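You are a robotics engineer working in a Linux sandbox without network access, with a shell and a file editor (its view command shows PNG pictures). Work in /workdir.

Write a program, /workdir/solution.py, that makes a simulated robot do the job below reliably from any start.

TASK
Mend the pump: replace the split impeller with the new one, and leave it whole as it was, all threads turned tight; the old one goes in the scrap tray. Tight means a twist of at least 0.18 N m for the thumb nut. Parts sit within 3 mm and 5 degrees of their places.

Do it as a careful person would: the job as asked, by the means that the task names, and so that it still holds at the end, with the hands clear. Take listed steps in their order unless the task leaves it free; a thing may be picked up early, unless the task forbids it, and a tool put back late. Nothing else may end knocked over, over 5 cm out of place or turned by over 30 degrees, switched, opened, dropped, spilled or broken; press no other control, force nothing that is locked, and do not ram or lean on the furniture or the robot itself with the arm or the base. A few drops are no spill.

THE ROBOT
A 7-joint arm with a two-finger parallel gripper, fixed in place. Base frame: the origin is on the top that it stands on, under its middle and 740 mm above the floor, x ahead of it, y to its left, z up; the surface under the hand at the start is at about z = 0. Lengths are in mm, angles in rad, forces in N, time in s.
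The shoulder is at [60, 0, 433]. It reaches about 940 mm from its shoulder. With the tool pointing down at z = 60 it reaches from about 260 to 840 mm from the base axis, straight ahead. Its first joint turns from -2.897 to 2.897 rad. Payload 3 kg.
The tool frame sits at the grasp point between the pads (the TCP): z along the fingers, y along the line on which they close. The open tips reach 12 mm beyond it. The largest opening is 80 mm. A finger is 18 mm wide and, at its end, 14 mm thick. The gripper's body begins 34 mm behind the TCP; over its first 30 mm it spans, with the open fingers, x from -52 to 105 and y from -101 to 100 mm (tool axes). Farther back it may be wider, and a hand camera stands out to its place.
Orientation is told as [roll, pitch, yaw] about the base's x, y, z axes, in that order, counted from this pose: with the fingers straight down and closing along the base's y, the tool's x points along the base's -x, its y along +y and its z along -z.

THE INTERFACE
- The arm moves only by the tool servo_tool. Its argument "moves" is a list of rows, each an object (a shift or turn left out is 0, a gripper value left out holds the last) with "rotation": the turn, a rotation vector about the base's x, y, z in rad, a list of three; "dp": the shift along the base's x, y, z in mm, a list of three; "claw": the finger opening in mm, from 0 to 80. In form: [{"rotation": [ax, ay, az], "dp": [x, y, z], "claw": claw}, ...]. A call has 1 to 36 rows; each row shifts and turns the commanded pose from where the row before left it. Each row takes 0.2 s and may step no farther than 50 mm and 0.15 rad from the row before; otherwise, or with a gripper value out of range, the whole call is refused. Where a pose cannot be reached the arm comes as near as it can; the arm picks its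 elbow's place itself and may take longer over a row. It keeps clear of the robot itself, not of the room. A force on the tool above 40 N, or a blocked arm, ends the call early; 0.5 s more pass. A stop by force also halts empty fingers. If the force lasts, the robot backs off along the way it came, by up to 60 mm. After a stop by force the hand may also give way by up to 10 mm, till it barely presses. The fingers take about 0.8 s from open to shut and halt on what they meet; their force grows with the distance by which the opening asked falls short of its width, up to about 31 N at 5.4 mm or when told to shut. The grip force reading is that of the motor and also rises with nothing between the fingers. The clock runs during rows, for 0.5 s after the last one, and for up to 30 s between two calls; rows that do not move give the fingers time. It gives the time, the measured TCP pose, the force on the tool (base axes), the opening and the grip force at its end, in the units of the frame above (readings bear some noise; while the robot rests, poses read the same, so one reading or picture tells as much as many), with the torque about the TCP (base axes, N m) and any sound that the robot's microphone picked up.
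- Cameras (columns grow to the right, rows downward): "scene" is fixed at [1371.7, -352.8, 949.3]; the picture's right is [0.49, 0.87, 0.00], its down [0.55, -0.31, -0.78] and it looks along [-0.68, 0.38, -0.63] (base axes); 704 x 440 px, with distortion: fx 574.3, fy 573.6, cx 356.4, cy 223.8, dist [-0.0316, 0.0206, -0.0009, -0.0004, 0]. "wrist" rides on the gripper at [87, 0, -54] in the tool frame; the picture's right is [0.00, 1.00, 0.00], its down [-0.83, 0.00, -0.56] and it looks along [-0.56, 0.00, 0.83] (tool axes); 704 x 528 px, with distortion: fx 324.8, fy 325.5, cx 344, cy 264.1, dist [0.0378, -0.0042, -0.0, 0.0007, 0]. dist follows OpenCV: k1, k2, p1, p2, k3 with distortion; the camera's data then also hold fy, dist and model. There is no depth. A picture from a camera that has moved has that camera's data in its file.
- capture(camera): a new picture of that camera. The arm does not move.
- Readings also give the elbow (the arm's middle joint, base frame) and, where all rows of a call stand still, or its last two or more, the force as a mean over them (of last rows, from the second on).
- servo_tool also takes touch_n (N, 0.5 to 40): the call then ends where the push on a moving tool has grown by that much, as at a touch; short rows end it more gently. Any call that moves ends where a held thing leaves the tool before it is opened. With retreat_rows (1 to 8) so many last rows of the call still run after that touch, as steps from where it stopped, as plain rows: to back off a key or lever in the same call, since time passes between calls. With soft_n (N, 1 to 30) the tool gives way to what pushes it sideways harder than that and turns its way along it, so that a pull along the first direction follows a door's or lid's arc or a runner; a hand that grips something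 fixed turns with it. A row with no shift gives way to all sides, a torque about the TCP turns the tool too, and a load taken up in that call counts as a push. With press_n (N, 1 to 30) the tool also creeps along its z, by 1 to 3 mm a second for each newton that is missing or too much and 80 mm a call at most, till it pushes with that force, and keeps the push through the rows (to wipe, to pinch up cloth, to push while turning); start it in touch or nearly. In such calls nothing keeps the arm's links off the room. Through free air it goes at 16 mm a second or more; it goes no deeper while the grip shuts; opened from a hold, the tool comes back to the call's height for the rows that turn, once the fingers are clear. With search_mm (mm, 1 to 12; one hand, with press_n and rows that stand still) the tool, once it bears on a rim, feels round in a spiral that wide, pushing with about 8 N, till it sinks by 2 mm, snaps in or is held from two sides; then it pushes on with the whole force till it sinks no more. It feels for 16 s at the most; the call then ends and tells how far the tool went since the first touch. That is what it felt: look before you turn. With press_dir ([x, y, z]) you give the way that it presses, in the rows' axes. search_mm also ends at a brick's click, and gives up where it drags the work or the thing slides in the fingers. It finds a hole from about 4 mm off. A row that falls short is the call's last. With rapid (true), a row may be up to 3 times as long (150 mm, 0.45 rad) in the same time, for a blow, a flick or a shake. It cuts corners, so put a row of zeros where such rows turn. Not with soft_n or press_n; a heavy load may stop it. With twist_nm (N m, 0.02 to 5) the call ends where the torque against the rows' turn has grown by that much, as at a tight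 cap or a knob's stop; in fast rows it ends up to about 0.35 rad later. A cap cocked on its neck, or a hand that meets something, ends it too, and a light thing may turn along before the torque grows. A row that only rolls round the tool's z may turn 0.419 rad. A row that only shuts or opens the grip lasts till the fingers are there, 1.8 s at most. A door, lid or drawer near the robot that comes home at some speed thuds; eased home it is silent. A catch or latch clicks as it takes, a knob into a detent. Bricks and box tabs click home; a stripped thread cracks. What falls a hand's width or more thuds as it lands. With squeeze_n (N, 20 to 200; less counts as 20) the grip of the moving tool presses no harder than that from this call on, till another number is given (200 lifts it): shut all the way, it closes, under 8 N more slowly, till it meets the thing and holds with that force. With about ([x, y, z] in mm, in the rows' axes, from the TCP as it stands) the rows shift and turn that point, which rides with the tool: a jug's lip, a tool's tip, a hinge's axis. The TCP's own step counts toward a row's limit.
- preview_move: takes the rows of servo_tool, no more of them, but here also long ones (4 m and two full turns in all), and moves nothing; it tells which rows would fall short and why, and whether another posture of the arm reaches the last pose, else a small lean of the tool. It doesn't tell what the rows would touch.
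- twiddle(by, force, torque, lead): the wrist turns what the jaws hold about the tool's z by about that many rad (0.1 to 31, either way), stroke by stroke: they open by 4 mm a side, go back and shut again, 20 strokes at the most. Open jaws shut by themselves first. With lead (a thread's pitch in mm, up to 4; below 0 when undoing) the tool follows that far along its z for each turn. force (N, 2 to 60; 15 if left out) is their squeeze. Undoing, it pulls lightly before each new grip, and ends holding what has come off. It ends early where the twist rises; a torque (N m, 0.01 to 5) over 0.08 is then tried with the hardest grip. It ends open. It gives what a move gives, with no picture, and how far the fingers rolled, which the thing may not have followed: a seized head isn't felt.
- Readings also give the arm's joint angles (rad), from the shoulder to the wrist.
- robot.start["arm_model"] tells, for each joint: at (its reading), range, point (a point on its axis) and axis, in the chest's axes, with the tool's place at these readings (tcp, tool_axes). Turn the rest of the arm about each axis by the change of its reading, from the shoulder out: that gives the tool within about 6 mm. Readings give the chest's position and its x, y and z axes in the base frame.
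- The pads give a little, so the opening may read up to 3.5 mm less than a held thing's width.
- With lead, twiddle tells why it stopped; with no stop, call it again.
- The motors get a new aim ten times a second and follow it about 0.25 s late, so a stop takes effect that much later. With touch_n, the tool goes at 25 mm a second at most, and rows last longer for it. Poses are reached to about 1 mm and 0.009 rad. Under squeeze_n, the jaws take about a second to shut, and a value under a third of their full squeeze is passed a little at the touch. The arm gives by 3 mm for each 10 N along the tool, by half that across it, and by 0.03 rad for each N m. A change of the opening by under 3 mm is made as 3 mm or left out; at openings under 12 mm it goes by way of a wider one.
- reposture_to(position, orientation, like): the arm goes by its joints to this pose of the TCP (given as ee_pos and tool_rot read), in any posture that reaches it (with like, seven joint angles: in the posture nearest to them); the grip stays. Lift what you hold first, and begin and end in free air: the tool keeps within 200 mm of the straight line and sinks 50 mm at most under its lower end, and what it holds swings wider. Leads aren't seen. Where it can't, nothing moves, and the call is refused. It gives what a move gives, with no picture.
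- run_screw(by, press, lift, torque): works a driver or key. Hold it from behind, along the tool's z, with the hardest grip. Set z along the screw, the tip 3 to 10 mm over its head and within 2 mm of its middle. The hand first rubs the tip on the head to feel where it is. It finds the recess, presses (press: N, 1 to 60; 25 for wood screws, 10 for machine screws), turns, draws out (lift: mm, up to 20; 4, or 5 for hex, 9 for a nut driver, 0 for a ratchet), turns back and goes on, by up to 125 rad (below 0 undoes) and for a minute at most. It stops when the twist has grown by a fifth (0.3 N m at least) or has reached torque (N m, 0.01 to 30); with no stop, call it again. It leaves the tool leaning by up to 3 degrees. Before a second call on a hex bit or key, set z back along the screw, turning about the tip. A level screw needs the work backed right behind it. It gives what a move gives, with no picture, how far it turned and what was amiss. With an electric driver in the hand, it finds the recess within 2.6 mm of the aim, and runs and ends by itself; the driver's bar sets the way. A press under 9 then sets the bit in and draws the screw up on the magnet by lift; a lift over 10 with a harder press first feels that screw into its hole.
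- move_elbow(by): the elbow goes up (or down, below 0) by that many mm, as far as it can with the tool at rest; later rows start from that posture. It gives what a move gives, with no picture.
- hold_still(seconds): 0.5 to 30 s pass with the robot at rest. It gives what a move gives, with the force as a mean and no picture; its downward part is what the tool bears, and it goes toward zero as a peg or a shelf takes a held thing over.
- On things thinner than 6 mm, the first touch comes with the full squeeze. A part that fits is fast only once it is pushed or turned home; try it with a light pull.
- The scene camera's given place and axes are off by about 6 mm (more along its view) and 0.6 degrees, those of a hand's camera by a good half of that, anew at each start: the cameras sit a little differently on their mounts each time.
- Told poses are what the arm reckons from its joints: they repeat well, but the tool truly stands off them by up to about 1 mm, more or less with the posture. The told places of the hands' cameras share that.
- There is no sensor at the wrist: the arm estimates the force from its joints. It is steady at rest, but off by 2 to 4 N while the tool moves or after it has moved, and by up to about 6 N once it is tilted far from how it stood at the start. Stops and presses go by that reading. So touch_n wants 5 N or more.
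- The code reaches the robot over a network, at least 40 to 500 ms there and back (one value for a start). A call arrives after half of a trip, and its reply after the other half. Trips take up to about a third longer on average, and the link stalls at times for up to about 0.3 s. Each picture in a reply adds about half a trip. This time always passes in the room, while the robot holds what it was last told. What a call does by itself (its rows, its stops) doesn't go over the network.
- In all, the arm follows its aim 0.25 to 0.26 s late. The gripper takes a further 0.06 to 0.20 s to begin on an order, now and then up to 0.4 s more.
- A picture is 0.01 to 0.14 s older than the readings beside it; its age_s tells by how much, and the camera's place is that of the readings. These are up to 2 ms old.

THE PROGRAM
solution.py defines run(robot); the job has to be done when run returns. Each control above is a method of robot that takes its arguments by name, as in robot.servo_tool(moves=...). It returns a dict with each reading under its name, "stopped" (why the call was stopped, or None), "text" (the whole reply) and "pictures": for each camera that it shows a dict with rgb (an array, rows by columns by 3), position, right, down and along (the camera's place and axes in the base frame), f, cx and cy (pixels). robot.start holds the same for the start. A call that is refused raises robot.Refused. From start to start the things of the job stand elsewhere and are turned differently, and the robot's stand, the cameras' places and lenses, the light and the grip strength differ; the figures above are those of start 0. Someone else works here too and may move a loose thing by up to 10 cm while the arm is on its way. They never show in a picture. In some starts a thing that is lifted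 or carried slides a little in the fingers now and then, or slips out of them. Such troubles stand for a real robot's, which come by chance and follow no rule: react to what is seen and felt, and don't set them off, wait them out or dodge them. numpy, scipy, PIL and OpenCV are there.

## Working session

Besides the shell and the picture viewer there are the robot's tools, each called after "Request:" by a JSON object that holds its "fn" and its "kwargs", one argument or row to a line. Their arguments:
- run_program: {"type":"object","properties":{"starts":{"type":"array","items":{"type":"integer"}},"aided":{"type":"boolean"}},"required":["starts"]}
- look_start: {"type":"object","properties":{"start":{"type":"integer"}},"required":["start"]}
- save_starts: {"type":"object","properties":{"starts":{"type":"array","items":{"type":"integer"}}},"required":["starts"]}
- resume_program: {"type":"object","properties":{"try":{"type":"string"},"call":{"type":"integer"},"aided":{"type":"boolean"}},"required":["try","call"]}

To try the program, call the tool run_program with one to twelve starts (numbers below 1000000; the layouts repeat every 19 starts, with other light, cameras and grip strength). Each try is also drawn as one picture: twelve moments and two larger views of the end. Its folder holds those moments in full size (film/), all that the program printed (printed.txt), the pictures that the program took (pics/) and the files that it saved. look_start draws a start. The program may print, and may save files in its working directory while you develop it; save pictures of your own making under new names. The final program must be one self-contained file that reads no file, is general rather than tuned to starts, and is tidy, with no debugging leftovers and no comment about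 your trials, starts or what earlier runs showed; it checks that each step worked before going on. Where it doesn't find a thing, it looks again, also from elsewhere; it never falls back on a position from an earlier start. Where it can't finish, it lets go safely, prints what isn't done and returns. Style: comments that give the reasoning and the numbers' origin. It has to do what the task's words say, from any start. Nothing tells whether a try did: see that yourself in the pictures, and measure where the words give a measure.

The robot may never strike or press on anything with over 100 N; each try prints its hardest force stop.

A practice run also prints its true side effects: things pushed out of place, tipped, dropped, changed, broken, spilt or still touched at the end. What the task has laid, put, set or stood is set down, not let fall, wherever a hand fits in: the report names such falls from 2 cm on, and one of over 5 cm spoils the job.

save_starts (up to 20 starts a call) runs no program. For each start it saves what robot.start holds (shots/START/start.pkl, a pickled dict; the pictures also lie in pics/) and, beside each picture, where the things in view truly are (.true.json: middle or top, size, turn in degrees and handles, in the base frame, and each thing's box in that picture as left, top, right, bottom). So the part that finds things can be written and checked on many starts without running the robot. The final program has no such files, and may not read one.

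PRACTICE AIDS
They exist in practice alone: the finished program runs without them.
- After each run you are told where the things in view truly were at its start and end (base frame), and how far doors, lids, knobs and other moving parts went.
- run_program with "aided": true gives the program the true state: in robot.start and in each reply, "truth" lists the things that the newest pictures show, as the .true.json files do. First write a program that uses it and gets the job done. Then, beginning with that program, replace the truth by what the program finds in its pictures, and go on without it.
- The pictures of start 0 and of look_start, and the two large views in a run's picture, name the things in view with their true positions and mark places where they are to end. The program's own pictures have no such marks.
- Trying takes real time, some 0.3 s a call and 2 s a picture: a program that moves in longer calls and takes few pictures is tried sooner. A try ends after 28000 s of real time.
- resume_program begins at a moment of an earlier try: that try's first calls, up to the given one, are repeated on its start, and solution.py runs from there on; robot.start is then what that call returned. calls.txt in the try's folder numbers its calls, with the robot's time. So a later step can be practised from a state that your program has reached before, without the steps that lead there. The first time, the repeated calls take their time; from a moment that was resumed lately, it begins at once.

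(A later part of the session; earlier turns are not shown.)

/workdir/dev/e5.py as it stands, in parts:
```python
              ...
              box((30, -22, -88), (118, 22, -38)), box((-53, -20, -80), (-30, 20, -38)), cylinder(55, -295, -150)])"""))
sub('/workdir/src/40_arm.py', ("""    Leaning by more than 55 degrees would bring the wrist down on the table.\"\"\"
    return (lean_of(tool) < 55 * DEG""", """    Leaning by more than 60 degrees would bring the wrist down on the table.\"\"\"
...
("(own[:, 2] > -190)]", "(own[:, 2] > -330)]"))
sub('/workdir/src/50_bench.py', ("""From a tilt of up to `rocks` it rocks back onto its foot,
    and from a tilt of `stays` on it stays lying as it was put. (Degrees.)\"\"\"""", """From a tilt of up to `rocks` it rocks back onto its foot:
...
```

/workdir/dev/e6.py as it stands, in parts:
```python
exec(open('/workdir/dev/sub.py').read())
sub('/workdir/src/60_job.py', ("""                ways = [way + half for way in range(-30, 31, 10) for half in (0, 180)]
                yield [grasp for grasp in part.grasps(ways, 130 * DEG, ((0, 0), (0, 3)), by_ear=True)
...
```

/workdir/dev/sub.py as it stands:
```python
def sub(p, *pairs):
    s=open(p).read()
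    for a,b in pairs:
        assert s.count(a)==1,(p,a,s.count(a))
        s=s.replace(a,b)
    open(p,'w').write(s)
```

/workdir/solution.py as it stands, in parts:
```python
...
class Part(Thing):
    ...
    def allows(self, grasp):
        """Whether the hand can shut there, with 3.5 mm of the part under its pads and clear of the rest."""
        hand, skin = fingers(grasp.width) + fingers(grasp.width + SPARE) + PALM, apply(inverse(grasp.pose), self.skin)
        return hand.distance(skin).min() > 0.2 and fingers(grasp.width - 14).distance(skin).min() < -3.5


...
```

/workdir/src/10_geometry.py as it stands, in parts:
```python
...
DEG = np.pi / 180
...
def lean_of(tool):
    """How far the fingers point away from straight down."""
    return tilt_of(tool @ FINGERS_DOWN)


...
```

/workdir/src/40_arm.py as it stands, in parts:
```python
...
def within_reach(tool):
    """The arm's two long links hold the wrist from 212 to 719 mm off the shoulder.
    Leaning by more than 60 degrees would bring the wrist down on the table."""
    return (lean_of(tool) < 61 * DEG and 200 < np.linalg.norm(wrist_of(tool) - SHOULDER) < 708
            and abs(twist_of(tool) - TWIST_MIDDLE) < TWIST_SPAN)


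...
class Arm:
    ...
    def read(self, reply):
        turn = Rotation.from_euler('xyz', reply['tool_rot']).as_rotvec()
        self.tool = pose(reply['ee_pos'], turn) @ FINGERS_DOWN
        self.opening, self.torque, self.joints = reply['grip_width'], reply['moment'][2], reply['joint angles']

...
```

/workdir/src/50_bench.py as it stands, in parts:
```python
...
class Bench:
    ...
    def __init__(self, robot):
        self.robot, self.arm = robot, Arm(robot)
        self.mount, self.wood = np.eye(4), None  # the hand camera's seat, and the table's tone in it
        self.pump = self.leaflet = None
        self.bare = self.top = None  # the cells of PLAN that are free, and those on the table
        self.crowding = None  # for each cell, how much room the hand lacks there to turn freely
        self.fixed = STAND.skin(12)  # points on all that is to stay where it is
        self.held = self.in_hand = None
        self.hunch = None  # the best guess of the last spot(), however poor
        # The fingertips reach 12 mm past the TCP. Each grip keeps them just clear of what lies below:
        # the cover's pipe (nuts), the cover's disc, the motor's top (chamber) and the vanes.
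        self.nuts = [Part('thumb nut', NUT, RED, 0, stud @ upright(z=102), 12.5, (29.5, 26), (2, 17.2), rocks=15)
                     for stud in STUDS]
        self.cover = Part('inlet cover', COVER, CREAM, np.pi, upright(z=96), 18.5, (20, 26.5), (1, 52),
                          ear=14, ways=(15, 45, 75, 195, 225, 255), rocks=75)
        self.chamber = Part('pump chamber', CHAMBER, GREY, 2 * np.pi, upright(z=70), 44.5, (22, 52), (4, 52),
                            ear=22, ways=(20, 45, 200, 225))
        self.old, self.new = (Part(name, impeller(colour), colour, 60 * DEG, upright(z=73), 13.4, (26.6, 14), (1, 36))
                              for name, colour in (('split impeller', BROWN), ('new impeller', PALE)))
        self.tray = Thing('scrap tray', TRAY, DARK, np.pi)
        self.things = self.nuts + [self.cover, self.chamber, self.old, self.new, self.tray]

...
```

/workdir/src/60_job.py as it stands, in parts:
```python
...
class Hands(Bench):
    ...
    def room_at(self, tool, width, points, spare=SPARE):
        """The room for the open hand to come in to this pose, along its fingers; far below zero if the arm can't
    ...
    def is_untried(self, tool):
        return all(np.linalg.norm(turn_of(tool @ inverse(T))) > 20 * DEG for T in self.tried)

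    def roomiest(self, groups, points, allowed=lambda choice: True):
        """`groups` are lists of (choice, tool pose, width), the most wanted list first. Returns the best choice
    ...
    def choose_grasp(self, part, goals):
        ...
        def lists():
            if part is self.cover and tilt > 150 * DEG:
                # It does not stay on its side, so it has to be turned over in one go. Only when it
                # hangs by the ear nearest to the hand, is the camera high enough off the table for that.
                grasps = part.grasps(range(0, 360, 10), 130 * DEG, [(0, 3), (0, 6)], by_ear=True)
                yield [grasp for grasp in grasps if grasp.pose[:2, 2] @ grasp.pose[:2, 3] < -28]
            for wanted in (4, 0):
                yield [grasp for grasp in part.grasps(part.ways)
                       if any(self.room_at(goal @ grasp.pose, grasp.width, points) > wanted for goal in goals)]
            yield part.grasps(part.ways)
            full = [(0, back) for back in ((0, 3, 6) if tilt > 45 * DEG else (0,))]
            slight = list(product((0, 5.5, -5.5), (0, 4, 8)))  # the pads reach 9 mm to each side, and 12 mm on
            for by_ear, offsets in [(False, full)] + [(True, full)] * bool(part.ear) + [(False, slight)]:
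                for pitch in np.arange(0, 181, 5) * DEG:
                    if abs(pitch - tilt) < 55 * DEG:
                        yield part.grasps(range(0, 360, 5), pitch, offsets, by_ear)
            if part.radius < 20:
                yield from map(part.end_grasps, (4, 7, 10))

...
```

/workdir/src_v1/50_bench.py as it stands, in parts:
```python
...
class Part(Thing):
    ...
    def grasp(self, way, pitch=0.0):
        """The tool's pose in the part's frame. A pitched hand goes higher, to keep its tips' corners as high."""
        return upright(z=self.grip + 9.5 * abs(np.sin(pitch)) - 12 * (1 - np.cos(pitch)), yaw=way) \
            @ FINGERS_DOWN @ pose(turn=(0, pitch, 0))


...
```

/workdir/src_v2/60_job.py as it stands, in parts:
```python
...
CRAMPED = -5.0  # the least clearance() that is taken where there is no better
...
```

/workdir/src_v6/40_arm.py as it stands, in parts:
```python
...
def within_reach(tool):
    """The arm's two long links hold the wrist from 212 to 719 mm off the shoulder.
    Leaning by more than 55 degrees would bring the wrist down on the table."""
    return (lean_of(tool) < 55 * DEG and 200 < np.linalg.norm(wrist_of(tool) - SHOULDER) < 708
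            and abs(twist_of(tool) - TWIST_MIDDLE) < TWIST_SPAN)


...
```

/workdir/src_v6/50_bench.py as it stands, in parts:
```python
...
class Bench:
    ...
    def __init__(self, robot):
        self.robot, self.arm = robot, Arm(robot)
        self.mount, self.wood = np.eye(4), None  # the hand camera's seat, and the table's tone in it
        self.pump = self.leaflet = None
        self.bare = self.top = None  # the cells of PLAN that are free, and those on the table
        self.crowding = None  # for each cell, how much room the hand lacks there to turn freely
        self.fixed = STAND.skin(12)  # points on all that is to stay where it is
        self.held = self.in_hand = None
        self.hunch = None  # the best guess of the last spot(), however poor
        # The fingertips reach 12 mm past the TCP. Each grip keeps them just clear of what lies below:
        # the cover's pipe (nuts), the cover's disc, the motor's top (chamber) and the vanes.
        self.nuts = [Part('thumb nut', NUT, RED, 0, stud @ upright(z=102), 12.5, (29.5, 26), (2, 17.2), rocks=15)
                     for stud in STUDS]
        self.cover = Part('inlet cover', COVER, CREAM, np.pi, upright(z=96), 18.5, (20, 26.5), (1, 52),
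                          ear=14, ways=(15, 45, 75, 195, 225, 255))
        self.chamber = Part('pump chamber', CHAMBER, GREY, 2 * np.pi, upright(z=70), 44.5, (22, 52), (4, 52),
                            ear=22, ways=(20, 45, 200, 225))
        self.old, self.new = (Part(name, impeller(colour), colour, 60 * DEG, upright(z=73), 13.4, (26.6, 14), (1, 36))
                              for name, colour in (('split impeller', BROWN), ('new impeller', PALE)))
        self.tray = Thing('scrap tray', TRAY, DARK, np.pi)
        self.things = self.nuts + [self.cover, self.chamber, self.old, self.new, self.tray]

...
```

```bash
cd /workdir && cat > dev/e7.py <<'E'
exec(open('/workdir/dev/sub.py').read())
s = open('/workdir/src/60_job.py').read()
a = s.index("            if part is self.cover and tilt > 150 * DEG:"); b = s.index("            for wanted in (4, 0):")
open('/workdir/src/60_job.py', 'w').write(s[:a] + s[b:])
sub('/workdir/src/40_arm.py', ("""    Leaning by more than 60 degrees would bring the wrist down on the table.\"\"\"
    return (lean_of(tool) < 61 * DEG""", """    Leaning by more than 55 degrees would bring the wrist down on the table.\"\"\"
    return (lean_of(tool) < 55 * DEG"""))
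sub('/workdir/src/50_bench.py', (", 195, 225, 255), rocks=75)", ", 195, 225, 255))"))
E
python3 dev/e7.py && awk 'length>120 {print FILENAME": "FNR": "$0}' src/[1-8]*.py; diff -r src_v6 src | head -230
```

```text
src/60_job.py: 80:         return self.roomiest(groups, points, lambda grasp: self.is_untried(part.pose @ grasp.pose) and part.allows(grasp))
src/60_job.py: 124:             """The part tilted about the line between the pads by each of these angles; last, as it hangs in the hand."""
src/60_job.py: 169:             if (all(self.room_at(tool, opening, points, spare=0) > CRAMPED for tool in push) and self.is_untried(push[0])
diff -r src_v6/10_geometry.py src/10_geometry.py
80a81,85
> def backed(tool, by):
>     """The tool drawn back along its fingers."""
>     return tool @ upright(z=-by)
> 
> 
diff -r src_v6/20_parts.py src/20_parts.py
86c86
< # The rest of the hand, in the tool's frame: body, flange, camera, and the box opposite the camera.
---
> # The rest of the hand, in the tool's frame: body, flange, camera, the box opposite the camera, and the last joint.
88c88
<               box((30, -22, -88), (118, 22, -38)), box((-53, -20, -80), (-30, 20, -38))])
---
>               box((30, -22, -88), (118, 22, -38)), box((-53, -20, -80), (-30, 20, -38)), cylinder(55, -295, -150)])
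diff -r src_v6/40_arm.py src/40_arm.py
103c103
<     own = own[(np.abs(own[:, :2]).max(1) < 150) & (own[:, 2] > -190)]
---
>     own = own[(np.abs(own[:, :2]).max(1) < 150) & (own[:, 2] > -330)]
182a183
>             self.run([{'dp': [0, 0, 2.4]}])  # what the arm has given under that push
diff -r src_v6/50_bench.py src/50_bench.py
38c38,39
<     `ways` are the hand's usual yaws on it. From a tilt of up to `rocks` it rocks back onto its foot. (Degrees.)"""
---
>     `ways` are the hand's usual yaws on it. From a tilt of up to `rocks` it rocks back onto its foot:
>     that is a little less than where its centre of mass comes over its edge. (Degrees.)"""
56a58,62
> 
>     def end_grasps(self, back):
>         """Grasps that pinch a part on its side from foot to top, with the TCP `back` short of its axis."""
>         return [Grasp(backed(pose(self.middle, (0, 0, way * DEG)) @ pose(turn=(side * DEG, 0, 0)), back),
>                       2 * self.middle[2]) for way in range(0, 360, 5) for side in (90, -90)]
diff -r src_v6/60_job.py src/60_job.py
16a17
>         self.tried = []  # the poses in which a leaning hand has come at it in vain
21,22c22,23
<         """The room for the open hand to go down to this pose; far below zero if the arm can't reach it.
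<         A leaning hand may reach under something, so its way is checked up to the pump's height."""
---
>         """The room for the open hand to come in to this pose, along its fingers; far below zero if the arm can't
>         reach it. A leaning hand may pass under something, so its way is checked closely, up to the pump's height."""
24a26,28
>         way = [tool, backed(tool, 20)]
>         if lean_of(tool) > 3 * DEG:
>             way += [backed(tool, 10), backed(tool, 32)] + [raised(backed(tool, HOVER), up) for up in range(0, 80, 10)]
26c30
<         for up in range(0, 120 if lean_of(tool) > 3 * DEG else 40, 20):
---
>         for T in way:
28c32
<                 room = min(room, clearance(raised(tool, up), width + spare, points))
---
>                 room = min(room, clearance(T, width + spare, points))
30a35,37
>     def is_untried(self, tool):
>         return all(np.linalg.norm(turn_of(tool @ inverse(T))) > 20 * DEG for T in self.tried)
> 
51,52c58,59
<         After that comes an ear, and last a slight hold with the pads' edges. None if there is no room at all,
<         or if the part has rolled under the pump's outlet or ears."""
---
>         After that come an ear, a slight hold with the pads' edges, and the ends of a small part. None if there
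>         is no room at all, or if the part has rolled under the pump's outlet or ears."""
68a76,77
>             if part.radius < 20:
>                 yield from map(part.end_grasps, (4, 7, 10))
71c80
<         return self.roomiest(groups, points, part.allows)
---
>         return self.roomiest(groups, points, lambda grasp: self.is_untried(part.pose @ grasp.pose) and part.allows(grasp))
107,109d115
<         def tilted(angle):
<             return inverse(self.in_hand) @ pose(turn=(0, angle, 0)) @ self.in_hand
< 
118,119c124,128
<             return ([part.rested(upright(yaw=yaw * DEG) @ tilted(side * DEG), place)
<                      for yaw in range(0, 360, 20) for side in {angle, -angle}] for angle in angles for place in places)
---
>             """The part tilted about the line between the pads by each of these angles; last, as it hangs in the hand."""
>             tilts = [[inverse(self.in_hand) @ pose(turn=(0, side * DEG, 0)) for side in {a, -a}] for a in angles]
>             return ([part.rested(upright(yaw=yaw * DEG) @ tool @ self.in_hand, place)
>                      for yaw in range(0, 360, 20) for tool in tools]
>                     for tools in tilts + [[FINGERS_DOWN]] for place in places)
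121c130
<         goal = self.choose_goal(lists(angle for angle in range(0, 130, 5) if not part.rocks < angle < 80), leads_on)
---
>         goal = self.choose_goal(lists(a for a in range(0, 145, 5) if not part.rocks < a < 80), leads_on)
160c169
<             if (all(self.room_at(tool, opening, points, spare=0) > CRAMPED for tool in push)
---
>             if (all(self.room_at(tool, opening, points, spare=0) > CRAMPED for tool in push) and self.is_untried(push[0])
161a171
>                 self.tried.append(push[0])
163c173
<                 self.travel(raised(push[0], HOVER))
---
>                 self.travel(backed(push[0], HOVER))
166c176
<                 arm.feel(raised(arm.tool, HOVER), stride=4, touch=20)
---
>                 arm.feel(backed(arm.tool, HOVER), stride=4, touch=20)
182c192
<             self.travel(raised(part.pose @ grasp, HOVER))
---
>             self.travel(backed(part.pose @ grasp, HOVER))
187c197,199
<             arm.trim(kept_out(raised(part.pose @ grasp, HOVER - 15)))
---
>             arm.trim(kept_out(backed(part.pose @ grasp, HOVER - 15)))
>             if lean_of(arm.tool) > 3 * DEG:
>                 self.tried.append(arm.tool)
200c212,215
<         rise = max(part.entry + 6 - self.off_seat(part)[2, 3], 10) if self.is_on_pump(part) else 10
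---
>         if self.is_on_pump(part):
>             clear = raised(arm.tool, max(part.entry + 6 - self.off_seat(part)[2, 3], 10))
>         else:
>             clear = backed(arm.tool, HOVER if lean_of(arm.tool) > 3 * DEG else 10)
202c217
<         if arm.feel(raised(arm.tool, rise), stride=4, touch=16) > 4 and self.holds():
---
>         if arm.feel(clear, stride=4, touch=16) > 4 and self.holds():
205a221
>         self.tried = []
216c232
<         """Take the push off the part, open, rise, and look at it."""
---
>         """Take the push off the part, open, draw back, and look at it."""
220c236
<         arm.rise(HOVER)
---
>         arm.follow(between(arm.tool, backed(arm.tool, HOVER)))
454c470,471
<         for _ in range(4):
---
>         for _ in range(6):
>             self.unwind()
463c480
<         raise Trouble(f'the {part.name} cannot be held so that it fits')
---
>         raise DeadEnd(f'the {part.name} cannot be held so that it fits')
472,473c489,491
<             arm.grip(max(arm.opening, self.width + SPARE))
<         arm.feel(kept_out(raised(arm.tool, np.clip(LOW - arm.tool[2, 3], 1, 70))), stride=5, touch=20)
---
>             if arm.opening > 5:  # the fingers may be round something
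>                 arm.grip(max(arm.opening, self.width + SPARE))
>         arm.feel(kept_out(backed(arm.tool, np.clip(LOW - arm.tool[2, 3], 1, 70))), stride=5, touch=20)
diff -r src_v6/90_dev.py src/90_dev.py
60c60
< DROPS = 2
---
> DROPS = 0
```

```bash
cd /workdir && cat src/30_vision.py
```

```text
# --------------------------------------------------------------------------
# Seeing
# --------------------------------------------------------------------------

TONE = np.float32([[1, -1, 0], [0, -1, 1], [1 / 3] * 3]).T  # from the logs of red, green and blue to a colour


class View:
    """A picture with its camera's pose and lens. `hand` is what of the robot shows in it."""

    def __init__(self, picture, hand=NOTHING, mount=np.eye(4), wood=None):
        axes = np.array([picture[key] for key in ('right', 'down', 'along')]).T
        self.camera = pose(picture['position'], Rotation.from_matrix(axes).as_rotvec()) @ mount
        self.lens = np.array([[picture['f'], 0, picture['cx']], [0, picture['fy'], picture['cy']], [0, 0, 1]])
        self.distortion = np.array(picture['dist'], float)
        rgb = picture['rgb'].astype(np.float32)
        self.size = np.array(rgb.shape[1::-1])
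        self.image = cv2.GaussianBlur(rgb, (0, 0), 0.6)  # just enough to calm the grain
        self.hand, self.open = hand, ~self.silhouette(hand)
        smooth = cv2.GaussianBlur(rgb, (0, 0), 1.0)
        self.logs, self.burnt = np.log(smooth + 4), smooth > 248
        self.wood, self.likenesses = self.table_tone(wood), {}

    @property
    def eye(self):
        return self.camera[:3, 3]

    def table_tone(self, known):
        """The table is the yellowest large area within reach: start there and move to the nearest mode."""
        v, u = np.mgrid[0:self.size[1]:6, 0:self.size[0]:6].reshape(2, -1)
        near = np.linalg.norm(self.onto(np.c_[u, v], 0), axis=1) < 1000
        tones = self.logs[v, u][near & self.open[v, u] & ~self.burnt[v, u].any(1)] @ TONE
        mode = known
        if known is None:
            mode = np.median(tones[tones[:, 1] <= np.percentile(tones[:, 1], 25)], axis=0)
        for _ in range(4):
            alike = np.linalg.norm((tones - mode)[:, :2], axis=1) < 0.06
            if alike.sum() > 200:
                mode = np.median(tones[alike], axis=0)
        return mode.astype(np.float32)

    def project(self, points, camera=None):
        q = apply(inverse(self.camera if camera is None else camera), points)
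        x, y = (q[..., k] / np.maximum(q[..., 2], 1e-3) for k in (0, 1))
        k1, k2, p1, p2, k3 = self.distortion
        r = np.minimum(x * x + y * y, 3)  # the lens's polynomial holds only within the picture
        gain = 1 + r * (k1 + r * (k2 + r * k3)) + 2 * (p1 * y + p2 * x).clip(-0.1, 0.1)
        return np.stack([x * gain + p2 * r, y * gain + p1 * r], -1) * self.lens.diagonal()[:2] + self.lens[:2, 2]

    def onto(self, pixels, z):
        """Where the rays of these pixels meet the level plane at height z."""
        flat = cv2.undistortPoints(np.array(pixels, float).reshape(-1, 1, 2), self.lens, self.distortion)[:, 0]
        rays = np.c_[flat, np.ones(len(flat))] @ self.camera[:3, :3].T
        return self.eye + rays * ((z - self.eye[2]) / np.minimum(rays[:, 2:], -1e-3))

    def sample(self, image, points):
        """The image's values at these places; NaN for those out of view or behind the hand."""
        uv = self.project(points)
        u, v = np.moveaxis(np.rint(uv.clip(0, self.size - 1)).astype(int), -1, 0)
        return np.where(((uv >= 0) & (uv <= self.size - 1)).all(-1) & self.open[v, u], image[v, u], np.nan)

    def silhouette(self, shape, rim=0):
        mask = np.zeros(self.size[::-1], np.uint8)
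        for solid in shape.solids:
            corners = self.project(solid.corners()).clip(-5000, 5000)
            cv2.fillConvexPoly(mask, cv2.convexHull(np.rint(corners * 8).astype(np.int32)), 1, shift=3)
        return (cv2.dilate(mask, np.ones((2 * rim + 1, 2 * rim + 1))) if rim else mask) > 0

    def likeness(self, colour):
        """From 0 to 1, how near each pixel is to this colour. A burnt-out
        channel may really be up to a quarter brighter, if that suits the colour."""
        if colour not in self.likenesses:
            tone = self.wood + np.float32(colour[:3])
            levels = self.logs - np.float32([tone[0], 0, tone[1]])  # all three alike where the hue is right
            logs = self.logs + self.burnt * np.minimum(levels.max(2, keepdims=True) - levels, 0.22)
            off = np.square((logs @ TONE - tone) / np.float32(colour[3:4] + colour[3:]))
            self.likenesses[colour] = np.exp(-np.square(off.sum(2)))
        return self.likenesses[colour]

    def edges_near(self, pixels, normals, reach):
        """For each pixel: how far along its normal the likeliest edge within `reach` lies, and its contrast."""
        steps = np.arange(-reach - 1, reach + 1.01, 0.5)
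        profile = 0
        for side in (-1, 0, 1):  # averaged over three lines side by side
            at = (pixels + side * normals[:, ::-1] * (-1, 1))[:, None] + steps[:, None] * normals[:, None]
            profile = profile + cv2.remap(self.image, at.astype(np.float32), None, cv2.INTER_LINEAR) / 3
        slope = np.linalg.norm(profile[:, 2:] - profile[:, :-2], axis=2)
        before, here, after, steps = slope[:, :-2], slope[:, 1:-1], slope[:, 2:], steps[2:-2]
        merit = (here >= before) * (here >= after) * np.sqrt(here) * np.exp(-(steps / reach) ** 2)
        best = np.arange(len(pixels)), merit.argmax(1)
        a, b, c = before[best], here[best], after[best]
        return steps[best[1]] + 0.25 * (a - c) / np.minimum(a - 2 * b + c, -1e-6), b * (merit[best] > 0)

    def match_edges(self, shape, others, reach):
        """The shape's visible edge points, with their normals in the picture, their offsets to the
        picture's edges, and a weight from 0 (grain) to 1 (a clear edge)."""
        points, tangents = shape.curves(self.eye)
        pixels = self.project(points)
        along = self.project(points + 0.1 * tangents) - pixels
        length = np.linalg.norm(along, axis=1)
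        keep = ((pixels > 5) & (pixels < self.size - 6)).all(1) & (length > 0.3 * np.median(length))
        keep[keep] = ~(shape + others + self.hand).hides(self.eye, points[keep])
        if not keep.any():
            return np.zeros((0, 3)), np.zeros((0, 2)), np.zeros(0), np.zeros(0)
        normals = along[keep, ::-1] * (1, -1) / length[keep, None]
        offsets, contrast = self.edges_near(pixels[keep], normals, reach)
        return points[keep], normals, offsets, np.clip((contrast - 2.5) / 6, 0, 1)


def best_first(rated):
    """Sorts tuples that begin with a rating."""
    return sorted(rated, key=lambda item: -item[0])


def fit(shape, guess, spread, views, others=NOTHING, reaches=(8, 5, 3, 2, 1.5), axes=None, mount_spread=None):
    """Move a shape from `guess` till its edges lie on the pictures' edges.

    `spread` is how far off the guess may be: three shifts and three turns, along the base's axes or those
    of the pose `axes`. `reaches` is how many pixels each round looks for edges. With `mount_spread` the
    camera's seat on the hand is fitted as well. Returns the pose, the share of its edges that were
    found, and the seat's error."""
    axes = pose(guess[:3, 3]) if axes is None else axes
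    sigma = np.r_[spread, [] if mount_spread is None else mount_spread]
    x = np.zeros(len(sigma))  # the unknowns, in units of their spreads

    def state(x):
        step = np.r_[x * sigma, np.zeros(6)]
        return axes @ pose(step[:3], step[3:6]) @ inverse(axes) @ guess, pose(step[6:9], step[9:12])

    cameras = [view.camera for view in views]
    for reach in reaches:
        (T, mount), slopes, offsets, weights = state(x), [], [], []
        nearby = [state(x + 1e-3 * unit) for unit in np.eye(len(x))]
        for view, camera in zip(views, cameras):
            view.camera = camera @ mount
            points, normals, offset, weight = view.match_edges(shape.at(T), others, reach)
            own, pixels = apply(inverse(T), points), view.project(points)
            slopes.append(np.stack([((view.project(apply(U, own), camera @ m) - pixels) * normals).sum(1) / 1e-3
                                    for U, m in nearby], 1))
            offsets.append(offset)
            weights.append(weight)
            view.camera = camera
        J, offsets, weights = np.vstack(slopes), np.concatenate(offsets), np.concatenate(weights)
        step = np.zeros(len(x))
        for _ in range(6):  # reweighted least squares: edges of other things get little say
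            w = weights / (1 + (3 * (J @ step - offsets) / reach) ** 2) ** 2
            step = np.linalg.solve((J.T * w) @ J + np.eye(len(x)), (J.T * w) @ offsets - x)
        x += step
    T, mount = state(x)
    found = (weights * (np.abs(J @ step - offsets) < 0.9)).sum() / max(len(weights), 40)
    return T, found, mount


def colour_match(shape, views, others=NOTHING):
    """From 0 to 1, how well the visible faces have the shape's colours; each colour counts alike."""
    scores = []
    for colour in {solid.colour for solid in shape.solids} - {None}:
        points = Shape([solid for solid in shape.solids if solid.colour == colour]).skin(6)
        values = np.array([view.sample(view.likeness(colour), points) for view in views])
        values[np.array([(shape + others).hides(view.eye, points) for view in views])] = np.nan
        scores.append(np.nansum(values) / max(np.isfinite(values).sum(), 5))
    return np.prod(scores) ** (1 / len(scores))


def pump_guesses(views):
    """Poses at which the whole pump may stand, best first: wherever two red spots are as far apart as
    its two knobs. The leaflet shows such spots too, so each guess is rated by the pump's colours."""
    guesses = []
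    for view in views:
        _, _, stats, centres = cv2.connectedComponentsWithStats((view.likeness(RED) > 0.5).astype(np.uint8))
        spots = view.onto(centres, 124)[:, :2]  # the height of the red of a seated nut
        area = stats[:, 4] * (np.linalg.norm(view.onto(centres, 124) - view.eye, axis=1) / view.lens[0, 0]) ** 2
        spots = spots[(area > 150) & (area < 1500) & (np.linalg.norm(spots, axis=1) < 1000)]  # a nut: 400 to 700 mm^2
        for a in spots:
            for b in spots:
                if abs(np.linalg.norm(a - b) - 80) < 16:
                    guesses.append(upright(*(a + b) / 2, yaw=np.arctan2(*(a - b)[::-1]) - 45 * DEG))
    return best_first((colour_match(WHOLE_PUMP.at(T), views), T) for T in guesses)


# A plan of the table in square cells, as far as the arm reaches.
CELL = 5.0
PLAN = np.stack(np.meshgrid(*2 * [np.arange(-950, 951, CELL)], 0.0), -1)[:, :, 0]


def footprint(points):
    """The cells of PLAN that lie under these points."""
    cells = np.zeros(PLAN.shape[:2], bool)
    cells[tuple(np.rint((points[:, 1::-1] - PLAN[0, 0, :2]) / CELL).astype(int).clip(0, len(PLAN) - 1).T)] = True
    return cells


def looks_of(colour, points, views, known):
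    """Per view, how near each place looks to the colour; NaN where it is out of sight or behind a known thing."""
    return np.array([view.sample(np.where(view.silhouette(known, 3), np.nan, view.likeness(colour)), points)
                     for view in views])


def bare_table(views):
    """The cells of PLAN that show wood from at least one side, and the whole top, which is their hull."""
    patches, _ = ndimage.label(ndimage.binary_opening((looks_of(WOOD, PLAN, views, NOTHING) > 0.5).any(0)))
    bare = patches == 1 + np.bincount(patches.ravel(), minlength=2)[1:].argmax()
    top = np.zeros(bare.shape, np.uint8)
    if bare.any():
        cv2.fillConvexPoly(top, cv2.convexHull(cv2.findNonZero(bare.astype(np.uint8))), 1)
    return bare, ndimage.binary_erosion(top, iterations=3)


def clutter(views, known):
    """Points on whatever else stands on the table. Each cell that never shows wood is built up as long as no
    view sees the table through it, and one shows something that is not known (or none can see it at all)."""
    def is_filled(points):
        looks = looks_of(WOOD, points, views, known)
        return (looks <= 0.5).any(0) & ~(looks > 0.5).any(0)

    standing, points = ndimage.binary_opening(is_filled(PLAN), np.ones((3, 3))), []
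    for z in np.arange(15.0, 300, 15):
        below = standing.copy()
        level = PLAN[below] + (0, 0, z)
        standing[below] = is_filled(level) | np.isnan(looks_of(WOOD, level, views, NOTHING)).all(0)
        points.append(PLAN[below & ~ndimage.binary_erosion(standing, border_value=1)] + (0, 0, z))
    return np.vstack(points)


def find_leaflet(views, bare, top):
    """The leaflet's pose, or None. Its lower edge has bare table before it and none behind it;
    its whole outline then has wood just outside and none just inside."""
    x, y = np.meshgrid(*2 * [np.arange(-43, 44) * CELL])
    guesses = []
    for yaw in np.arange(0, 360, 3) * DEG:
        u, v = np.abs(x * np.cos(yaw) + y * np.sin(yaw)), y * np.cos(yaw) - x * np.sin(yaw)
        strips = (bare, (u < 210) & (abs(v + 9) < 7)), (top & ~bare, (u < 210) & (abs(v - 13) < 11))
        score = sum(cv2.filter2D(np.float32(cells), -1, strip / strip.sum()) for cells, strip in strips)
        guesses.append((score.max(), upright(*PLAN[np.unravel_index(score.argmax(), score.shape)], yaw)))
    rims = [np.vstack([P[::4] for P, _ in outline([(-u, -v), (u, -v), (u, 299 + v), (-u, 299 + v)], 0)])
            for u, v in ((213, 3), (207, -3))]
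    for _, T in best_first(guesses)[:10]:
        for steps in ((12, 3, 0.015), (3, 1.5, 0.004)):
            near = [T @ upright(u, v, 0, yaw) for u, v, yaw in np.mgrid[-8:9, -4:5, -3:4].reshape(3, -1).T * steps]
            outside, inside = (looks_of(WOOD, np.array([apply(U @ LEAFLET_CARD, rim) for U in near]), views, NOTHING)
                               for rim in rims)
            T = near[np.nansum(outside - 2 * inside, axis=(0, 2)).argmax()]
        T, found, _ = fit(LEAFLET, T, (3, 3, 1, 0.01, 0.01, 0.01), views, reaches=(6, 6, 4, 3, 2))
        if found > 0.5 and colour_match(LEAFLET.at(T), views) > 0.4:
            return T
    return None


def slide_over(view, shape, evidence):
    """Slide the shape's outline over a picture of evidence for it. Returns how well it fills
    the best place near by (inside less around, up to 1), and by how many pixels it has to move."""
    inside = view.silhouette(shape).astype(np.uint8)
    u, v, w, h = cv2.boundingRect(inside)
    if w * h < 30:
        return 0.0, np.zeros(2)
    rim, play = 2 + (w + h) // 20, (w + h) // 5
    inside = np.pad(inside[v:v + h, u:u + w], rim)
    around = cv2.dilate(inside, np.ones((2 * rim + 1, 2 * rim + 1))) - inside
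    window = cv2.warpAffine(evidence, np.float32([[1, 0, rim + play - u], [0, 1, rim + play - v]]),
                            (w + 2 * (rim + play), h + 2 * (rim + play)), flags=cv2.INTER_NEAREST, borderValue=np.nan)
    pattern = np.float32(inside / inside.sum() - around / around.sum())
    _, score, _, at = cv2.minMaxLoc(cv2.matchTemplate(np.nan_to_num(window, nan=0.4), pattern, cv2.TM_CCORR))
    return score, np.subtract(at, play)


def meet(views, pixels, z, spread):
    """The point that these pixels show, if it lies within about `spread` of height z."""
    at, above = (np.array([view.onto(pixel, z + up)[0] for view, pixel in zip(views, pixels)]) for up in (0, 1))
    slope = above - at
    apart, spreading = at - at.mean(0), slope - slope.mean(0)
    rise = -(apart * spreading).sum() / ((spreading ** 2).sum() + (2 / spread) ** 2)  # a ray is good to 2 mm
    return (at + rise * slope).mean(0)


def try_outline(thing, T, spread, evidence):
    """Shift a pose to where its outline best fills the pictures of evidence, one for each view: (score, pose)."""
    shape, middle = thing.shape.at(T), apply(T, thing.middle)
    scores, moves = zip(*(slide_over(view, shape, picture) for view, picture in evidence.items()))
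    pixels = [view.project(middle) + move for view, move in zip(evidence, moves)]
    return np.mean(scores), shifted(T, meet(list(evidence), pixels, middle[2], spread) - middle)


def refine_outline(thing, guess, spread, evidence):
    """Turn a guess about its middle by ever smaller steps, as long as its outline gains."""
    for step in np.array([10, 10, 5, 5]) * DEG:
        for turn in np.vstack([np.eye(3), -np.eye(3)]) * step:
            T = guess[1] @ pose(thing.middle, turn) @ pose(-thing.middle)
            guess = best_first([guess, try_outline(thing, T, spread, evidence)])[0]
    return guess


def outline_guesses(thing, lies, spread, area, views, known, blind):
    """Where in `area` a thing may be, if it lies about as in one of `lies`: (score, pose), best first.

    Its colour speaks for it; so, if less, does all that is neither wood nor a `known` thing; and what
    `blind` covers tells nothing. Blobs of its size are picked on the plan, and tried with its outline
    in the views that show them best."""
    evidence = {}
    for view in views:
        strange = (1 - view.likeness(WOOD)) * ~view.silhouette(known, 3)
        evidence[view] = np.maximum(view.likeness(thing.colour), 0.7 * strange)
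        evidence[view][view.silhouette(blind, 3) | ~view.open] = np.nan
    level = PLAN + (0, 0, apply(lies[0], thing.middle)[2])
    looks = np.array([view.sample(evidence[view], level) for view in views])
    plan = np.nansum(looks, axis=0) / np.maximum(np.isfinite(looks).sum(0), 1)
    blobs = np.subtract(*(ndimage.gaussian_filter(plan, share * thing.radius / CELL) for share in (0.5, 1.1)))
    peaks = np.argwhere((blobs == ndimage.maximum_filter(blobs, 7)) & (blobs > 0.06) & area)
    guesses = []
    for cell in sorted(map(tuple, peaks), key=lambda cell: -blobs[cell])[:6]:
        square = level[cell] + np.mgrid[-1:2, -1:2, :1].reshape(3, -1).T * thing.radius
        shown = {view: np.isfinite(view.sample(evidence[view], square)).sum() for view in views}
        ranked = sorted(views, key=lambda view: (-shown[view], np.linalg.norm(view.eye - level[cell])))
        best = {view: evidence[view] for view in ranked[:3] if shown[view] >= shown[ranked[0]] - 2}
        here = best_first(try_outline(thing, shifted(lie, PLAN[cell]), spread, best) for lie in lies)[:6]
        if here[0][0] > 0.2 and colour_match(thing.shape.at(here[0][1]), views, known) > 0.08:
            flat = np.sin(tilt_of(lies[0])) < 0.01
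            guesses += here if flat else [refine_outline(thing, guess, spread, best) for guess in here[:4]]
    return best_first(guess for guess in guesses if guess[0] > 0.2)
```

```bash
cd /workdir && cat > dev/e8.py <<'E'
exec(open('/workdir/dev/sub.py').read())
sub('/workdir/src/60_job.py',
("""        return self.roomiest(groups, points, lambda grasp: self.is_untried(part.pose @ grasp.pose) and part.allows(grasp))""",
"""        return self.roomiest(groups, points,
                             lambda grasp: self.is_untried(part.pose @ grasp.pose) and part.allows(grasp))"""),
('''"""The part tilted about the line between the pads by each of these angles; last, as it hangs in the hand."""''',
 '''"""The part tilted by each angle about the line between the pads; last, as it hangs in the hand."""'''),
("""            if (all(self.room_at(tool, opening, points, spare=0) > CRAMPED for tool in push) and self.is_untried(push[0])
""", """            if (self.is_untried(push[0]) and all(self.room_at(T, opening, points, spare=0) > CRAMPED for T in push)
"""))
E
python3 dev/e8.py && awk 'length>120 {print FILENAME": "FNR": "$0}' src/[1-8]*.py; ./build.sh final && python3 -c "import ast;ast.parse(open('/workdir/solution.py').read())" && tail -12 solution.py && rm -rf src_v7 && cp -r src src_v7
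```

```text
1770 solution.py
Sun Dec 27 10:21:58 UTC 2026
                print(f'Stopped, because {trouble}. Not done:', '; '.join(name for name, *_ in steps[k:]))
                return
        print('The pump is mended.')


def run(robot):
    job = Job(robot)
    job.mend()
    try:
        job.leave()
    except Trouble as trouble:
        print(f'Not done: put down the last part, because {trouble}')
```

Request:
{"fn": "run_program", "kwargs": {
  "starts": [1024,1025,1026,1027,1028,1029,1030,1031,1032,1033,1034,1035]
}}

```text
start 1024: the program ran to its end; ended at 885 s after 376 calls; force stops 0; side effects: none; picture: runs/044_start1024/film.png
truly, at the start (base frame, mm): new impeller middle [266.0, 586.0, 11.0], turned 76.0 degrees; pump chamber middle [155.0, 457.0, 83.0], turned 90.0 degrees; inlet cover middle [155.0, 450.0, 106.0], turned 90.0 degrees; thumb nut middle [127.0, 478.0, 118.0], turned 90.0 degrees; thumb nut middle [183.0, 422.0, 118.0], turned 90.0 degrees; scrap tray top [95.0, 700.0, 4.0], turned 90.0 degrees; pump leaflet middle [-75.0, 547.0, 133.0], turned 91.0 degrees
truly, at the end (base frame, mm): new impeller middle [155.0, 450.0, 84.0], turned 91.0 degrees; pump chamber middle [154.0, 457.0, 83.0], turned 90.0 degrees; inlet cover middle [155.0, 451.0, 106.0], turned 90.0 degrees; thumb nut middle [127.0, 478.0, 118.0], turned -43.0 degrees; thumb nut middle [183.0, 422.0, 118.0], turned -10.0 degrees; split impeller middle [92.0, 699.0, 15.0], turned 120.0 degrees; scrap tray top [95.0, 700.0, 4.0], turned 90.0 degrees; pump leaflet middle [-75.0, 547.0, 133.0], turned 91.0 degrees; scrap tray middle [95.0, 700.0, 15.0], turned 90.0 degrees; purple cotton reel middle [405.0, 630.0, 28.0], turned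 89.0 degrees
The pump is mended.

start 1025: the program ran to its end; ended at 772 s after 369 calls; force stops 0; side effects: none; picture: runs/044_start1025/film.png
truly, at the start (base frame, mm): new impeller middle [642.0, 43.0, 11.0], turned 16.0 degrees; pump chamber middle [457.0, 145.0, 83.0], turned 0.0 degrees; inlet cover middle [450.0, 145.0, 106.0], turned 0.0 degrees; thumb nut middle [478.0, 173.0, 118.0], turned 0.0 degrees; thumb nut middle [422.0, 117.0, 118.0], turned 0.0 degrees; scrap tray top [610.0, 216.0, 4.0], turned -57.0 degrees; green cotton reel middle [270.0, -185.0, 28.0], turned -3.0 degrees; purple cotton reel middle [630.0, -105.0, 28.0], turned -1.0 degrees
truly, at the end (base frame, mm): new impeller middle [450.0, 145.0, 84.0], turned -1.0 degrees; pump chamber middle [457.0, 145.0, 83.0], turned 0.0 degrees; inlet cover middle [450.0, 144.0, 106.0], turned 0.0 degrees; thumb nut middle [478.0, 173.0, 118.0], turned -107.0 degrees; thumb nut middle [422.0, 117.0, 118.0], turned -95.0 degrees; split impeller middle [610.0, 212.0, 15.0], turned 21.0 degrees; scrap tray top [610.0, 216.0, 4.0], turned -57.0 degrees; scrap tray middle [610.0, 216.0, 15.0], turned -57.0 degrees; pump leaflet middle [536.0, 468.0, 133.0], turned 0.0 degrees; purple cotton reel middle [630.0, -105.0, 28.0], turned -1.0 degrees
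The pump is mended.

start 1026: the program ran to its end; ended at 759 s after 378 calls; force stops 0; side effects: none; picture: runs/044_start1026/film.png
truly, at the start (base frame, mm): new impeller middle [421.0, 57.0, 11.0], turned 112.0 degrees; pump chamber middle [557.0, 145.0, 83.0], turned 0.0 degrees; inlet cover middle [550.0, 145.0, 106.0], turned 0.0 degrees; thumb nut middle [578.0, 173.0, 118.0], turned 0.0 degrees; thumb nut middle [522.0, 116.0, 118.0], turned 0.0 degrees; scrap tray top [694.0, 194.0, 4.0], turned 112.0 degrees; pump leaflet middle [636.0, 463.0, 133.0], turned -2.0 degrees
truly, at the end (base frame, mm): new impeller middle [550.0, 144.0, 84.0], turned 120.0 degrees; pump chamber middle [557.0, 145.0, 83.0], turned 1.0 degrees; inlet cover middle [550.0, 145.0, 106.0], turned 0.0 degrees; thumb nut middle [578.0, 173.0, 118.0], turned -105.0 degrees; thumb nut middle [522.0, 116.0, 118.0], turned -131.0 degrees; split impeller middle [694.0, 195.0, 15.0], turned -1.0 degrees; scrap tray top [694.0, 194.0, 4.0], turned 112.0 degrees; scrap tray middle [694.0, 194.0, 15.0], turned 112.0 degrees; pump leaflet middle [636.0, 463.0, 133.0], turned -2.0 degrees; purple cotton reel middle [730.0, -105.0, 28.0], turned -1.0 degrees
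The pump is mended.

start 1027: the program ran to its end; ended at 715 s after 367 calls; force stops 0; side effects: none; picture: runs/044_start1027/film.png
truly, at the start (base frame, mm): new impeller middle [161.0, 731.0, 11.0], turned 164.0 degrees; pump chamber middle [195.0, 593.0, 83.0], turned -90.0 degrees; inlet cover middle [195.0, 600.0, 106.0], turned -90.0 degrees; thumb nut middle [223.0, 572.0, 118.0], turned -90.0 degrees; thumb nut middle [166.0, 628.0, 118.0], turned -90.0 degrees; scrap tray top [216.0, 437.0, 4.0], turned 94.0 degrees; purple cotton reel middle [-55.0, 420.0, 28.0], turned -91.0 degrees; scrap tray middle [216.0, 437.0, 15.0], turned 94.0 degrees
truly, at the end (base frame, mm): new impeller middle [195.0, 600.0, 84.0], turned 91.0 degrees; pump chamber middle [195.0, 594.0, 83.0], turned -90.0 degrees; inlet cover middle [195.0, 600.0, 106.0], turned -90.0 degrees; thumb nut middle [223.0, 572.0, 118.0], turned -35.0 degrees; thumb nut middle [166.0, 628.0, 118.0], turned -172.0 degrees; split impeller middle [217.0, 434.0, 15.0], turned -100.0 degrees; scrap tray top [216.0, 437.0, 4.0], turned 94.0 degrees; pump leaflet middle [432.0, 709.0, 133.0], turned -84.0 degrees; scrap tray middle [216.0, 437.0, 15.0], turned 94.0 degrees; purple cotton reel middle [-55.0, 420.0, 28.0], turned -91.0 degrees
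The pump is mended.

start 1028: the program ran to its end; ended at 858 s after 371 calls; force stops 0; side effects: none; picture: runs/044_start1028/film.png
truly, at the start (base frame, mm): new impeller middle [543.0, 120.0, 11.0], turned -51.0 degrees; pump chamber middle [457.0, 245.0, 83.0], turned 0.0 degrees; inlet cover middle [450.0, 245.0, 106.0], turned 0.0 degrees; thumb nut middle [478.0, 273.0, 118.0], turned 0.0 degrees; thumb nut middle [422.0, 217.0, 118.0], turned 0.0 degrees; scrap tray top [703.0, 223.0, 4.0], turned 164.0 degrees; pump leaflet middle [489.0, 534.0, 133.0], turned 6.0 degrees
truly, at the end (base frame, mm): new impeller middle [450.0, 245.0, 84.0], turned -59.0 degrees; pump chamber middle [457.0, 245.0, 83.0], turned 0.0 degrees; inlet cover middle [451.0, 245.0, 106.0], turned 0.0 degrees; thumb nut middle [478.0, 273.0, 118.0], turned -121.0 degrees; thumb nut middle [422.0, 217.0, 118.0], turned -114.0 degrees; split impeller middle [703.0, 223.0, 15.0], turned -20.0 degrees; scrap tray top [703.0, 223.0, 4.0], turned 164.0 degrees; pump leaflet middle [489.0, 534.0, 133.0], turned 6.0 degrees; scrap tray middle [703.0, 223.0, 15.0], turned 164.0 degrees; purple cotton reel middle [630.0, -5.0, 28.0], turned -1.0 degrees
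The pump is mended.

start 1029: the program ran to its end; ended at 912 s after 391 calls; force stops 0; side effects: none; picture: runs/044_start1029/film.png
truly, at the start (base frame, mm): new impeller middle [82.0, 553.0, 11.0], turned -170.0 degrees; pump chamber middle [150.0, 496.0, 83.0], turned 45.0 degrees; inlet cover middle [145.0, 491.0, 106.0], turned 45.0 degrees; thumb nut middle [145.0, 531.0, 118.0], turned 45.0 degrees; thumb nut middle [145.0, 451.0, 118.0], turned 45.0 degrees; scrap tray top [221.0, 657.0, 4.0], turned 91.0 degrees; pump leaflet middle [-9.0, 741.0, 133.0], turned 53.0 degrees
truly, at the end (base frame, mm): new impeller middle [144.0, 491.0, 84.0], turned 166.0 degrees; pump chamber middle [149.0, 496.0, 83.0], turned 45.0 degrees; inlet cover middle [145.0, 491.0, 106.0], turned 45.0 degrees; thumb nut middle [145.0, 531.0, 118.0], turned -73.0 degrees; thumb nut middle [145.0, 451.0, 118.0], turned -27.0 degrees; split impeller middle [221.0, 658.0, 15.0], turned 40.0 degrees; scrap tray top [221.0, 657.0, 4.0], turned 91.0 degrees; scrap tray middle [221.0, 657.0, 15.0], turned 91.0 degrees; pump leaflet middle [-9.0, 741.0, 133.0], turned 53.0 degrees; purple cotton reel middle [449.0, 442.0, 28.0], turned 44.0 degrees
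The pump is mended.

start 1030: the program ran to its end; ended at 901 s after 372 calls; force stops 0; side effects: none; picture: runs/044_start1030/film.png
truly, at the start (base frame, mm): new impeller middle [255.0, 562.0, 11.0], turned -81.0 degrees; pump chamber middle [185.0, 461.0, 83.0], turned 45.0 degrees; inlet cover middle [180.0, 456.0, 106.0], turned 45.0 degrees; thumb nut middle [180.0, 496.0, 118.0], turned 45.0 degrees; thumb nut middle [180.0, 416.0, 118.0], turned 45.0 degrees; scrap tray top [373.0, 506.0, 4.0], turned 91.0 degrees; purple cotton reel middle [484.0, 407.0, 28.0], turned 44.0 degrees; scrap tray middle [373.0, 506.0, 15.0], turned 91.0 degrees; green cotton reel middle [286.0, 96.0, 28.0], turned 42.0 degrees
truly, at the end (base frame, mm): new impeller middle [180.0, 456.0, 84.0], turned -75.0 degrees; pump chamber middle [185.0, 462.0, 83.0], turned 45.0 degrees; inlet cover middle [180.0, 456.0, 106.0], turned 45.0 degrees; thumb nut middle [180.0, 496.0, 118.0], turned -69.0 degrees; thumb nut middle [180.0, 416.0, 118.0], turned -130.0 degrees; split impeller middle [374.0, 508.0, 15.0], turned 20.0 degrees; scrap tray top [373.0, 506.0, 4.0], turned 91.0 degrees; pump leaflet middle [75.0, 655.0, 133.0], turned 60.0 degrees; scrap tray middle [373.0, 506.0, 15.0], turned 91.0 degrees; purple cotton reel middle [484.0, 407.0, 28.0], turned 44.0 degrees
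The pump is mended.

start 1031: the program ran to its end; ended at 875 s after 385 calls; force stops 0; side effects: none; picture: runs/044_start1031/film.png
truly, at the start (base frame, mm): new impeller middle [456.0, 304.0, 11.0], turned -102.0 degrees; pump chamber middle [362.0, 426.0, 83.0], turned 45.0 degrees; inlet cover middle [357.0, 421.0, 106.0], turned 45.0 degrees; thumb nut middle [357.0, 461.0, 118.0], turned 45.0 degrees; thumb nut middle [357.0, 381.0, 118.0], turned 45.0 degrees; scrap tray top [619.0, 549.0, 4.0], turned -124.0 degrees; pump leaflet middle [139.0, 503.0, 133.0], turned 57.0 degrees
truly, at the end (base frame, mm): new impeller middle [357.0, 421.0, 84.0], turned -135.0 degrees; pump chamber middle [362.0, 425.0, 83.0], turned 45.0 degrees; inlet cover middle [357.0, 420.0, 106.0], turned 45.0 degrees; thumb nut middle [357.0, 461.0, 118.0], turned 22.0 degrees; thumb nut middle [357.0, 381.0, 118.0], turned -67.0 degrees; split impeller middle [610.0, 538.0, 15.0], turned 20.0 degrees; scrap tray top [619.0, 549.0, 4.0], turned -124.0 degrees; pump leaflet middle [139.0, 503.0, 133.0], turned 57.0 degrees; purple cotton reel middle [661.0, 371.0, 28.0], turned 44.0 degrees; scrap tray middle [619.0, 549.0, 15.0], turned -124.0 degrees
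The pump is mended.

start 1032: the program ran to its end; ended at 757 s after 368 calls; force stops 0; side effects: none; picture: runs/044_start1032/film.png
truly, at the start (base frame, mm): new impeller middle [787.0, 40.0, 11.0], turned 151.0 degrees; pump chamber middle [557.0, 145.0, 83.0], turned 0.0 degrees; inlet cover middle [550.0, 145.0, 106.0], turned 0.0 degrees; thumb nut middle [578.0, 173.0, 118.0], turned 0.0 degrees; thumb nut middle [522.0, 116.0, 118.0], turned 0.0 degrees; scrap tray top [719.0, 212.0, 4.0], turned 110.0 degrees; green cotton reel middle [370.0, -185.0, 28.0], turned -3.0 degrees; purple cotton reel middle [730.0, -105.0, 28.0], turned -1.0 degrees
truly, at the end (base frame, mm): new impeller middle [550.0, 144.0, 84.0], turned -180.0 degrees; pump chamber middle [557.0, 144.0, 83.0], turned 0.0 degrees; inlet cover middle [550.0, 144.0, 106.0], turned 0.0 degrees; thumb nut middle [578.0, 173.0, 118.0], turned -120.0 degrees; thumb nut middle [522.0, 116.0, 118.0], turned -131.0 degrees; split impeller middle [720.0, 214.0, 15.0], turned 19.0 degrees; scrap tray top [719.0, 212.0, 4.0], turned 110.0 degrees; scrap tray middle [719.0, 212.0, 15.0], turned 110.0 degrees; pump leaflet middle [640.0, 438.0, 133.0], turned 5.0 degrees; purple cotton reel middle [730.0, -105.0, 28.0], turned -1.0 degrees
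The pump is mended.

start 1033: the program ran to its end; ended at 717 s after 372 calls; force stops 0; side effects: none; picture: runs/044_start1033/film.png
truly, at the start (base frame, mm): new impeller middle [636.0, 106.0, 11.0], turned 77.0 degrees; pump chamber middle [507.0, 245.0, 83.0], turned 0.0 degrees; inlet cover middle [500.0, 245.0, 106.0], turned 0.0 degrees; thumb nut middle [528.0, 273.0, 118.0], turned 0.0 degrees; thumb nut middle [472.0, 217.0, 118.0], turned 0.0 degrees; split impeller middle [500.0, 245.0, 84.0], turned 0.0 degrees; scrap tray top [798.0, 188.0, 4.0], turned 29.0 degrees; pump leaflet middle [458.0, 515.0, 133.0], turned 5.0 degrees
truly, at the end (base frame, mm): new impeller middle [500.0, 244.0, 84.0], turned 60.0 degrees; pump chamber middle [507.0, 245.0, 83.0], turned 0.0 degrees; inlet cover middle [501.0, 245.0, 106.0], turned 0.0 degrees; thumb nut middle [528.0, 273.0, 118.0], turned -120.0 degrees; thumb nut middle [472.0, 217.0, 118.0], turned -140.0 degrees; split impeller middle [799.0, 188.0, 15.0], turned -20.0 degrees; scrap tray top [798.0, 188.0, 4.0], turned 29.0 degrees; pump leaflet middle [458.0, 515.0, 133.0], turned 5.0 degrees; purple cotton reel middle [680.0, -5.0, 28.0], turned -1.0 degrees; scrap tray middle [798.0, 188.0, 15.0], turned 29.0 degrees
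The pump is mended.

start 1034: the program ran to its end; ended at 840 s after 402 calls; force stops 0; side effects: none; picture: runs/044_start1034/film.png
truly, at the start (base frame, mm): new impeller middle [482.0, 300.0, 11.0], turned 132.0 degrees; pump chamber middle [507.0, 195.0, 83.0], turned 0.0 degrees; inlet cover middle [500.0, 195.0, 106.0], turned 0.0 degrees; thumb nut middle [528.0, 223.0, 118.0], turned 0.0 degrees; thumb nut middle [472.0, 167.0, 118.0], turned 0.0 degrees; split impeller middle [500.0, 195.0, 84.0], turned 0.0 degrees; scrap tray top [683.0, 250.0, 4.0], turned -99.0 degrees; purple cotton reel middle [680.0, -55.0, 28.0], turned -1.0 degrees; green cotton reel middle [320.0, -135.0, 28.0], turned -3.0 degrees
truly, at the end (base frame, mm): new impeller middle [500.0, 195.0, 84.0], turned 121.0 degrees; pump chamber middle [508.0, 195.0, 83.0], turned 0.0 degrees; inlet cover middle [501.0, 195.0, 106.0], turned 0.0 degrees; thumb nut middle [528.0, 223.0, 118.0], turned -109.0 degrees; thumb nut middle [472.0, 167.0, 118.0], turned -162.0 degrees; split impeller middle [682.0, 250.0, 15.0], turned 0.0 degrees; scrap tray top [683.0, 250.0, 4.0], turned -99.0 degrees; pump leaflet middle [429.0, 446.0, 133.0], turned 2.0 degrees; scrap tray middle [683.0, 250.0, 15.0], turned -99.0 degrees; purple cotton reel middle [680.0, -55.0, 28.0], turned -1.0 degrees
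The pump is mended.

start 1035: the program ran to its end; ended at 793 s after 364 calls; force stops 0; side effects: none; picture: runs/044_start1035/film.png
truly, at the start (base frame, mm): new impeller middle [426.0, 78.0, 11.0], turned 46.0 degrees; pump chamber middle [457.0, 195.0, 83.0], turned 0.0 degrees; inlet cover middle [450.0, 195.0, 106.0], turned 0.0 degrees; thumb nut middle [478.0, 223.0, 118.0], turned 0.0 degrees; thumb nut middle [422.0, 167.0, 118.0], turned 0.0 degrees; scrap tray top [598.0, 120.0, 4.0], turned 91.0 degrees; purple cotton reel middle [630.0, -55.0, 28.0], turned -1.0 degrees; green cotton reel middle [270.0, -135.0, 28.0], turned -3.0 degrees
truly, at the end (base frame, mm): new impeller middle [450.0, 194.0, 84.0], turned 60.0 degrees; pump chamber middle [457.0, 194.0, 83.0], turned 0.0 degrees; inlet cover middle [450.0, 194.0, 106.0], turned 0.0 degrees; thumb nut middle [478.0, 223.0, 118.0], turned -66.0 degrees; thumb nut middle [422.0, 167.0, 118.0], turned -120.0 degrees; split impeller middle [596.0, 117.0, 15.0], turned -20.0 degrees; scrap tray top [598.0, 120.0, 4.0], turned 91.0 degrees; scrap tray middle [598.0, 120.0, 15.0], turned 91.0 degrees; pump leaflet middle [419.0, 457.0, 133.0], turned -10.0 degrees; purple cotton reel middle [630.0, -55.0, 28.0], turned -1.0 degrees
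The pump is mended.
```

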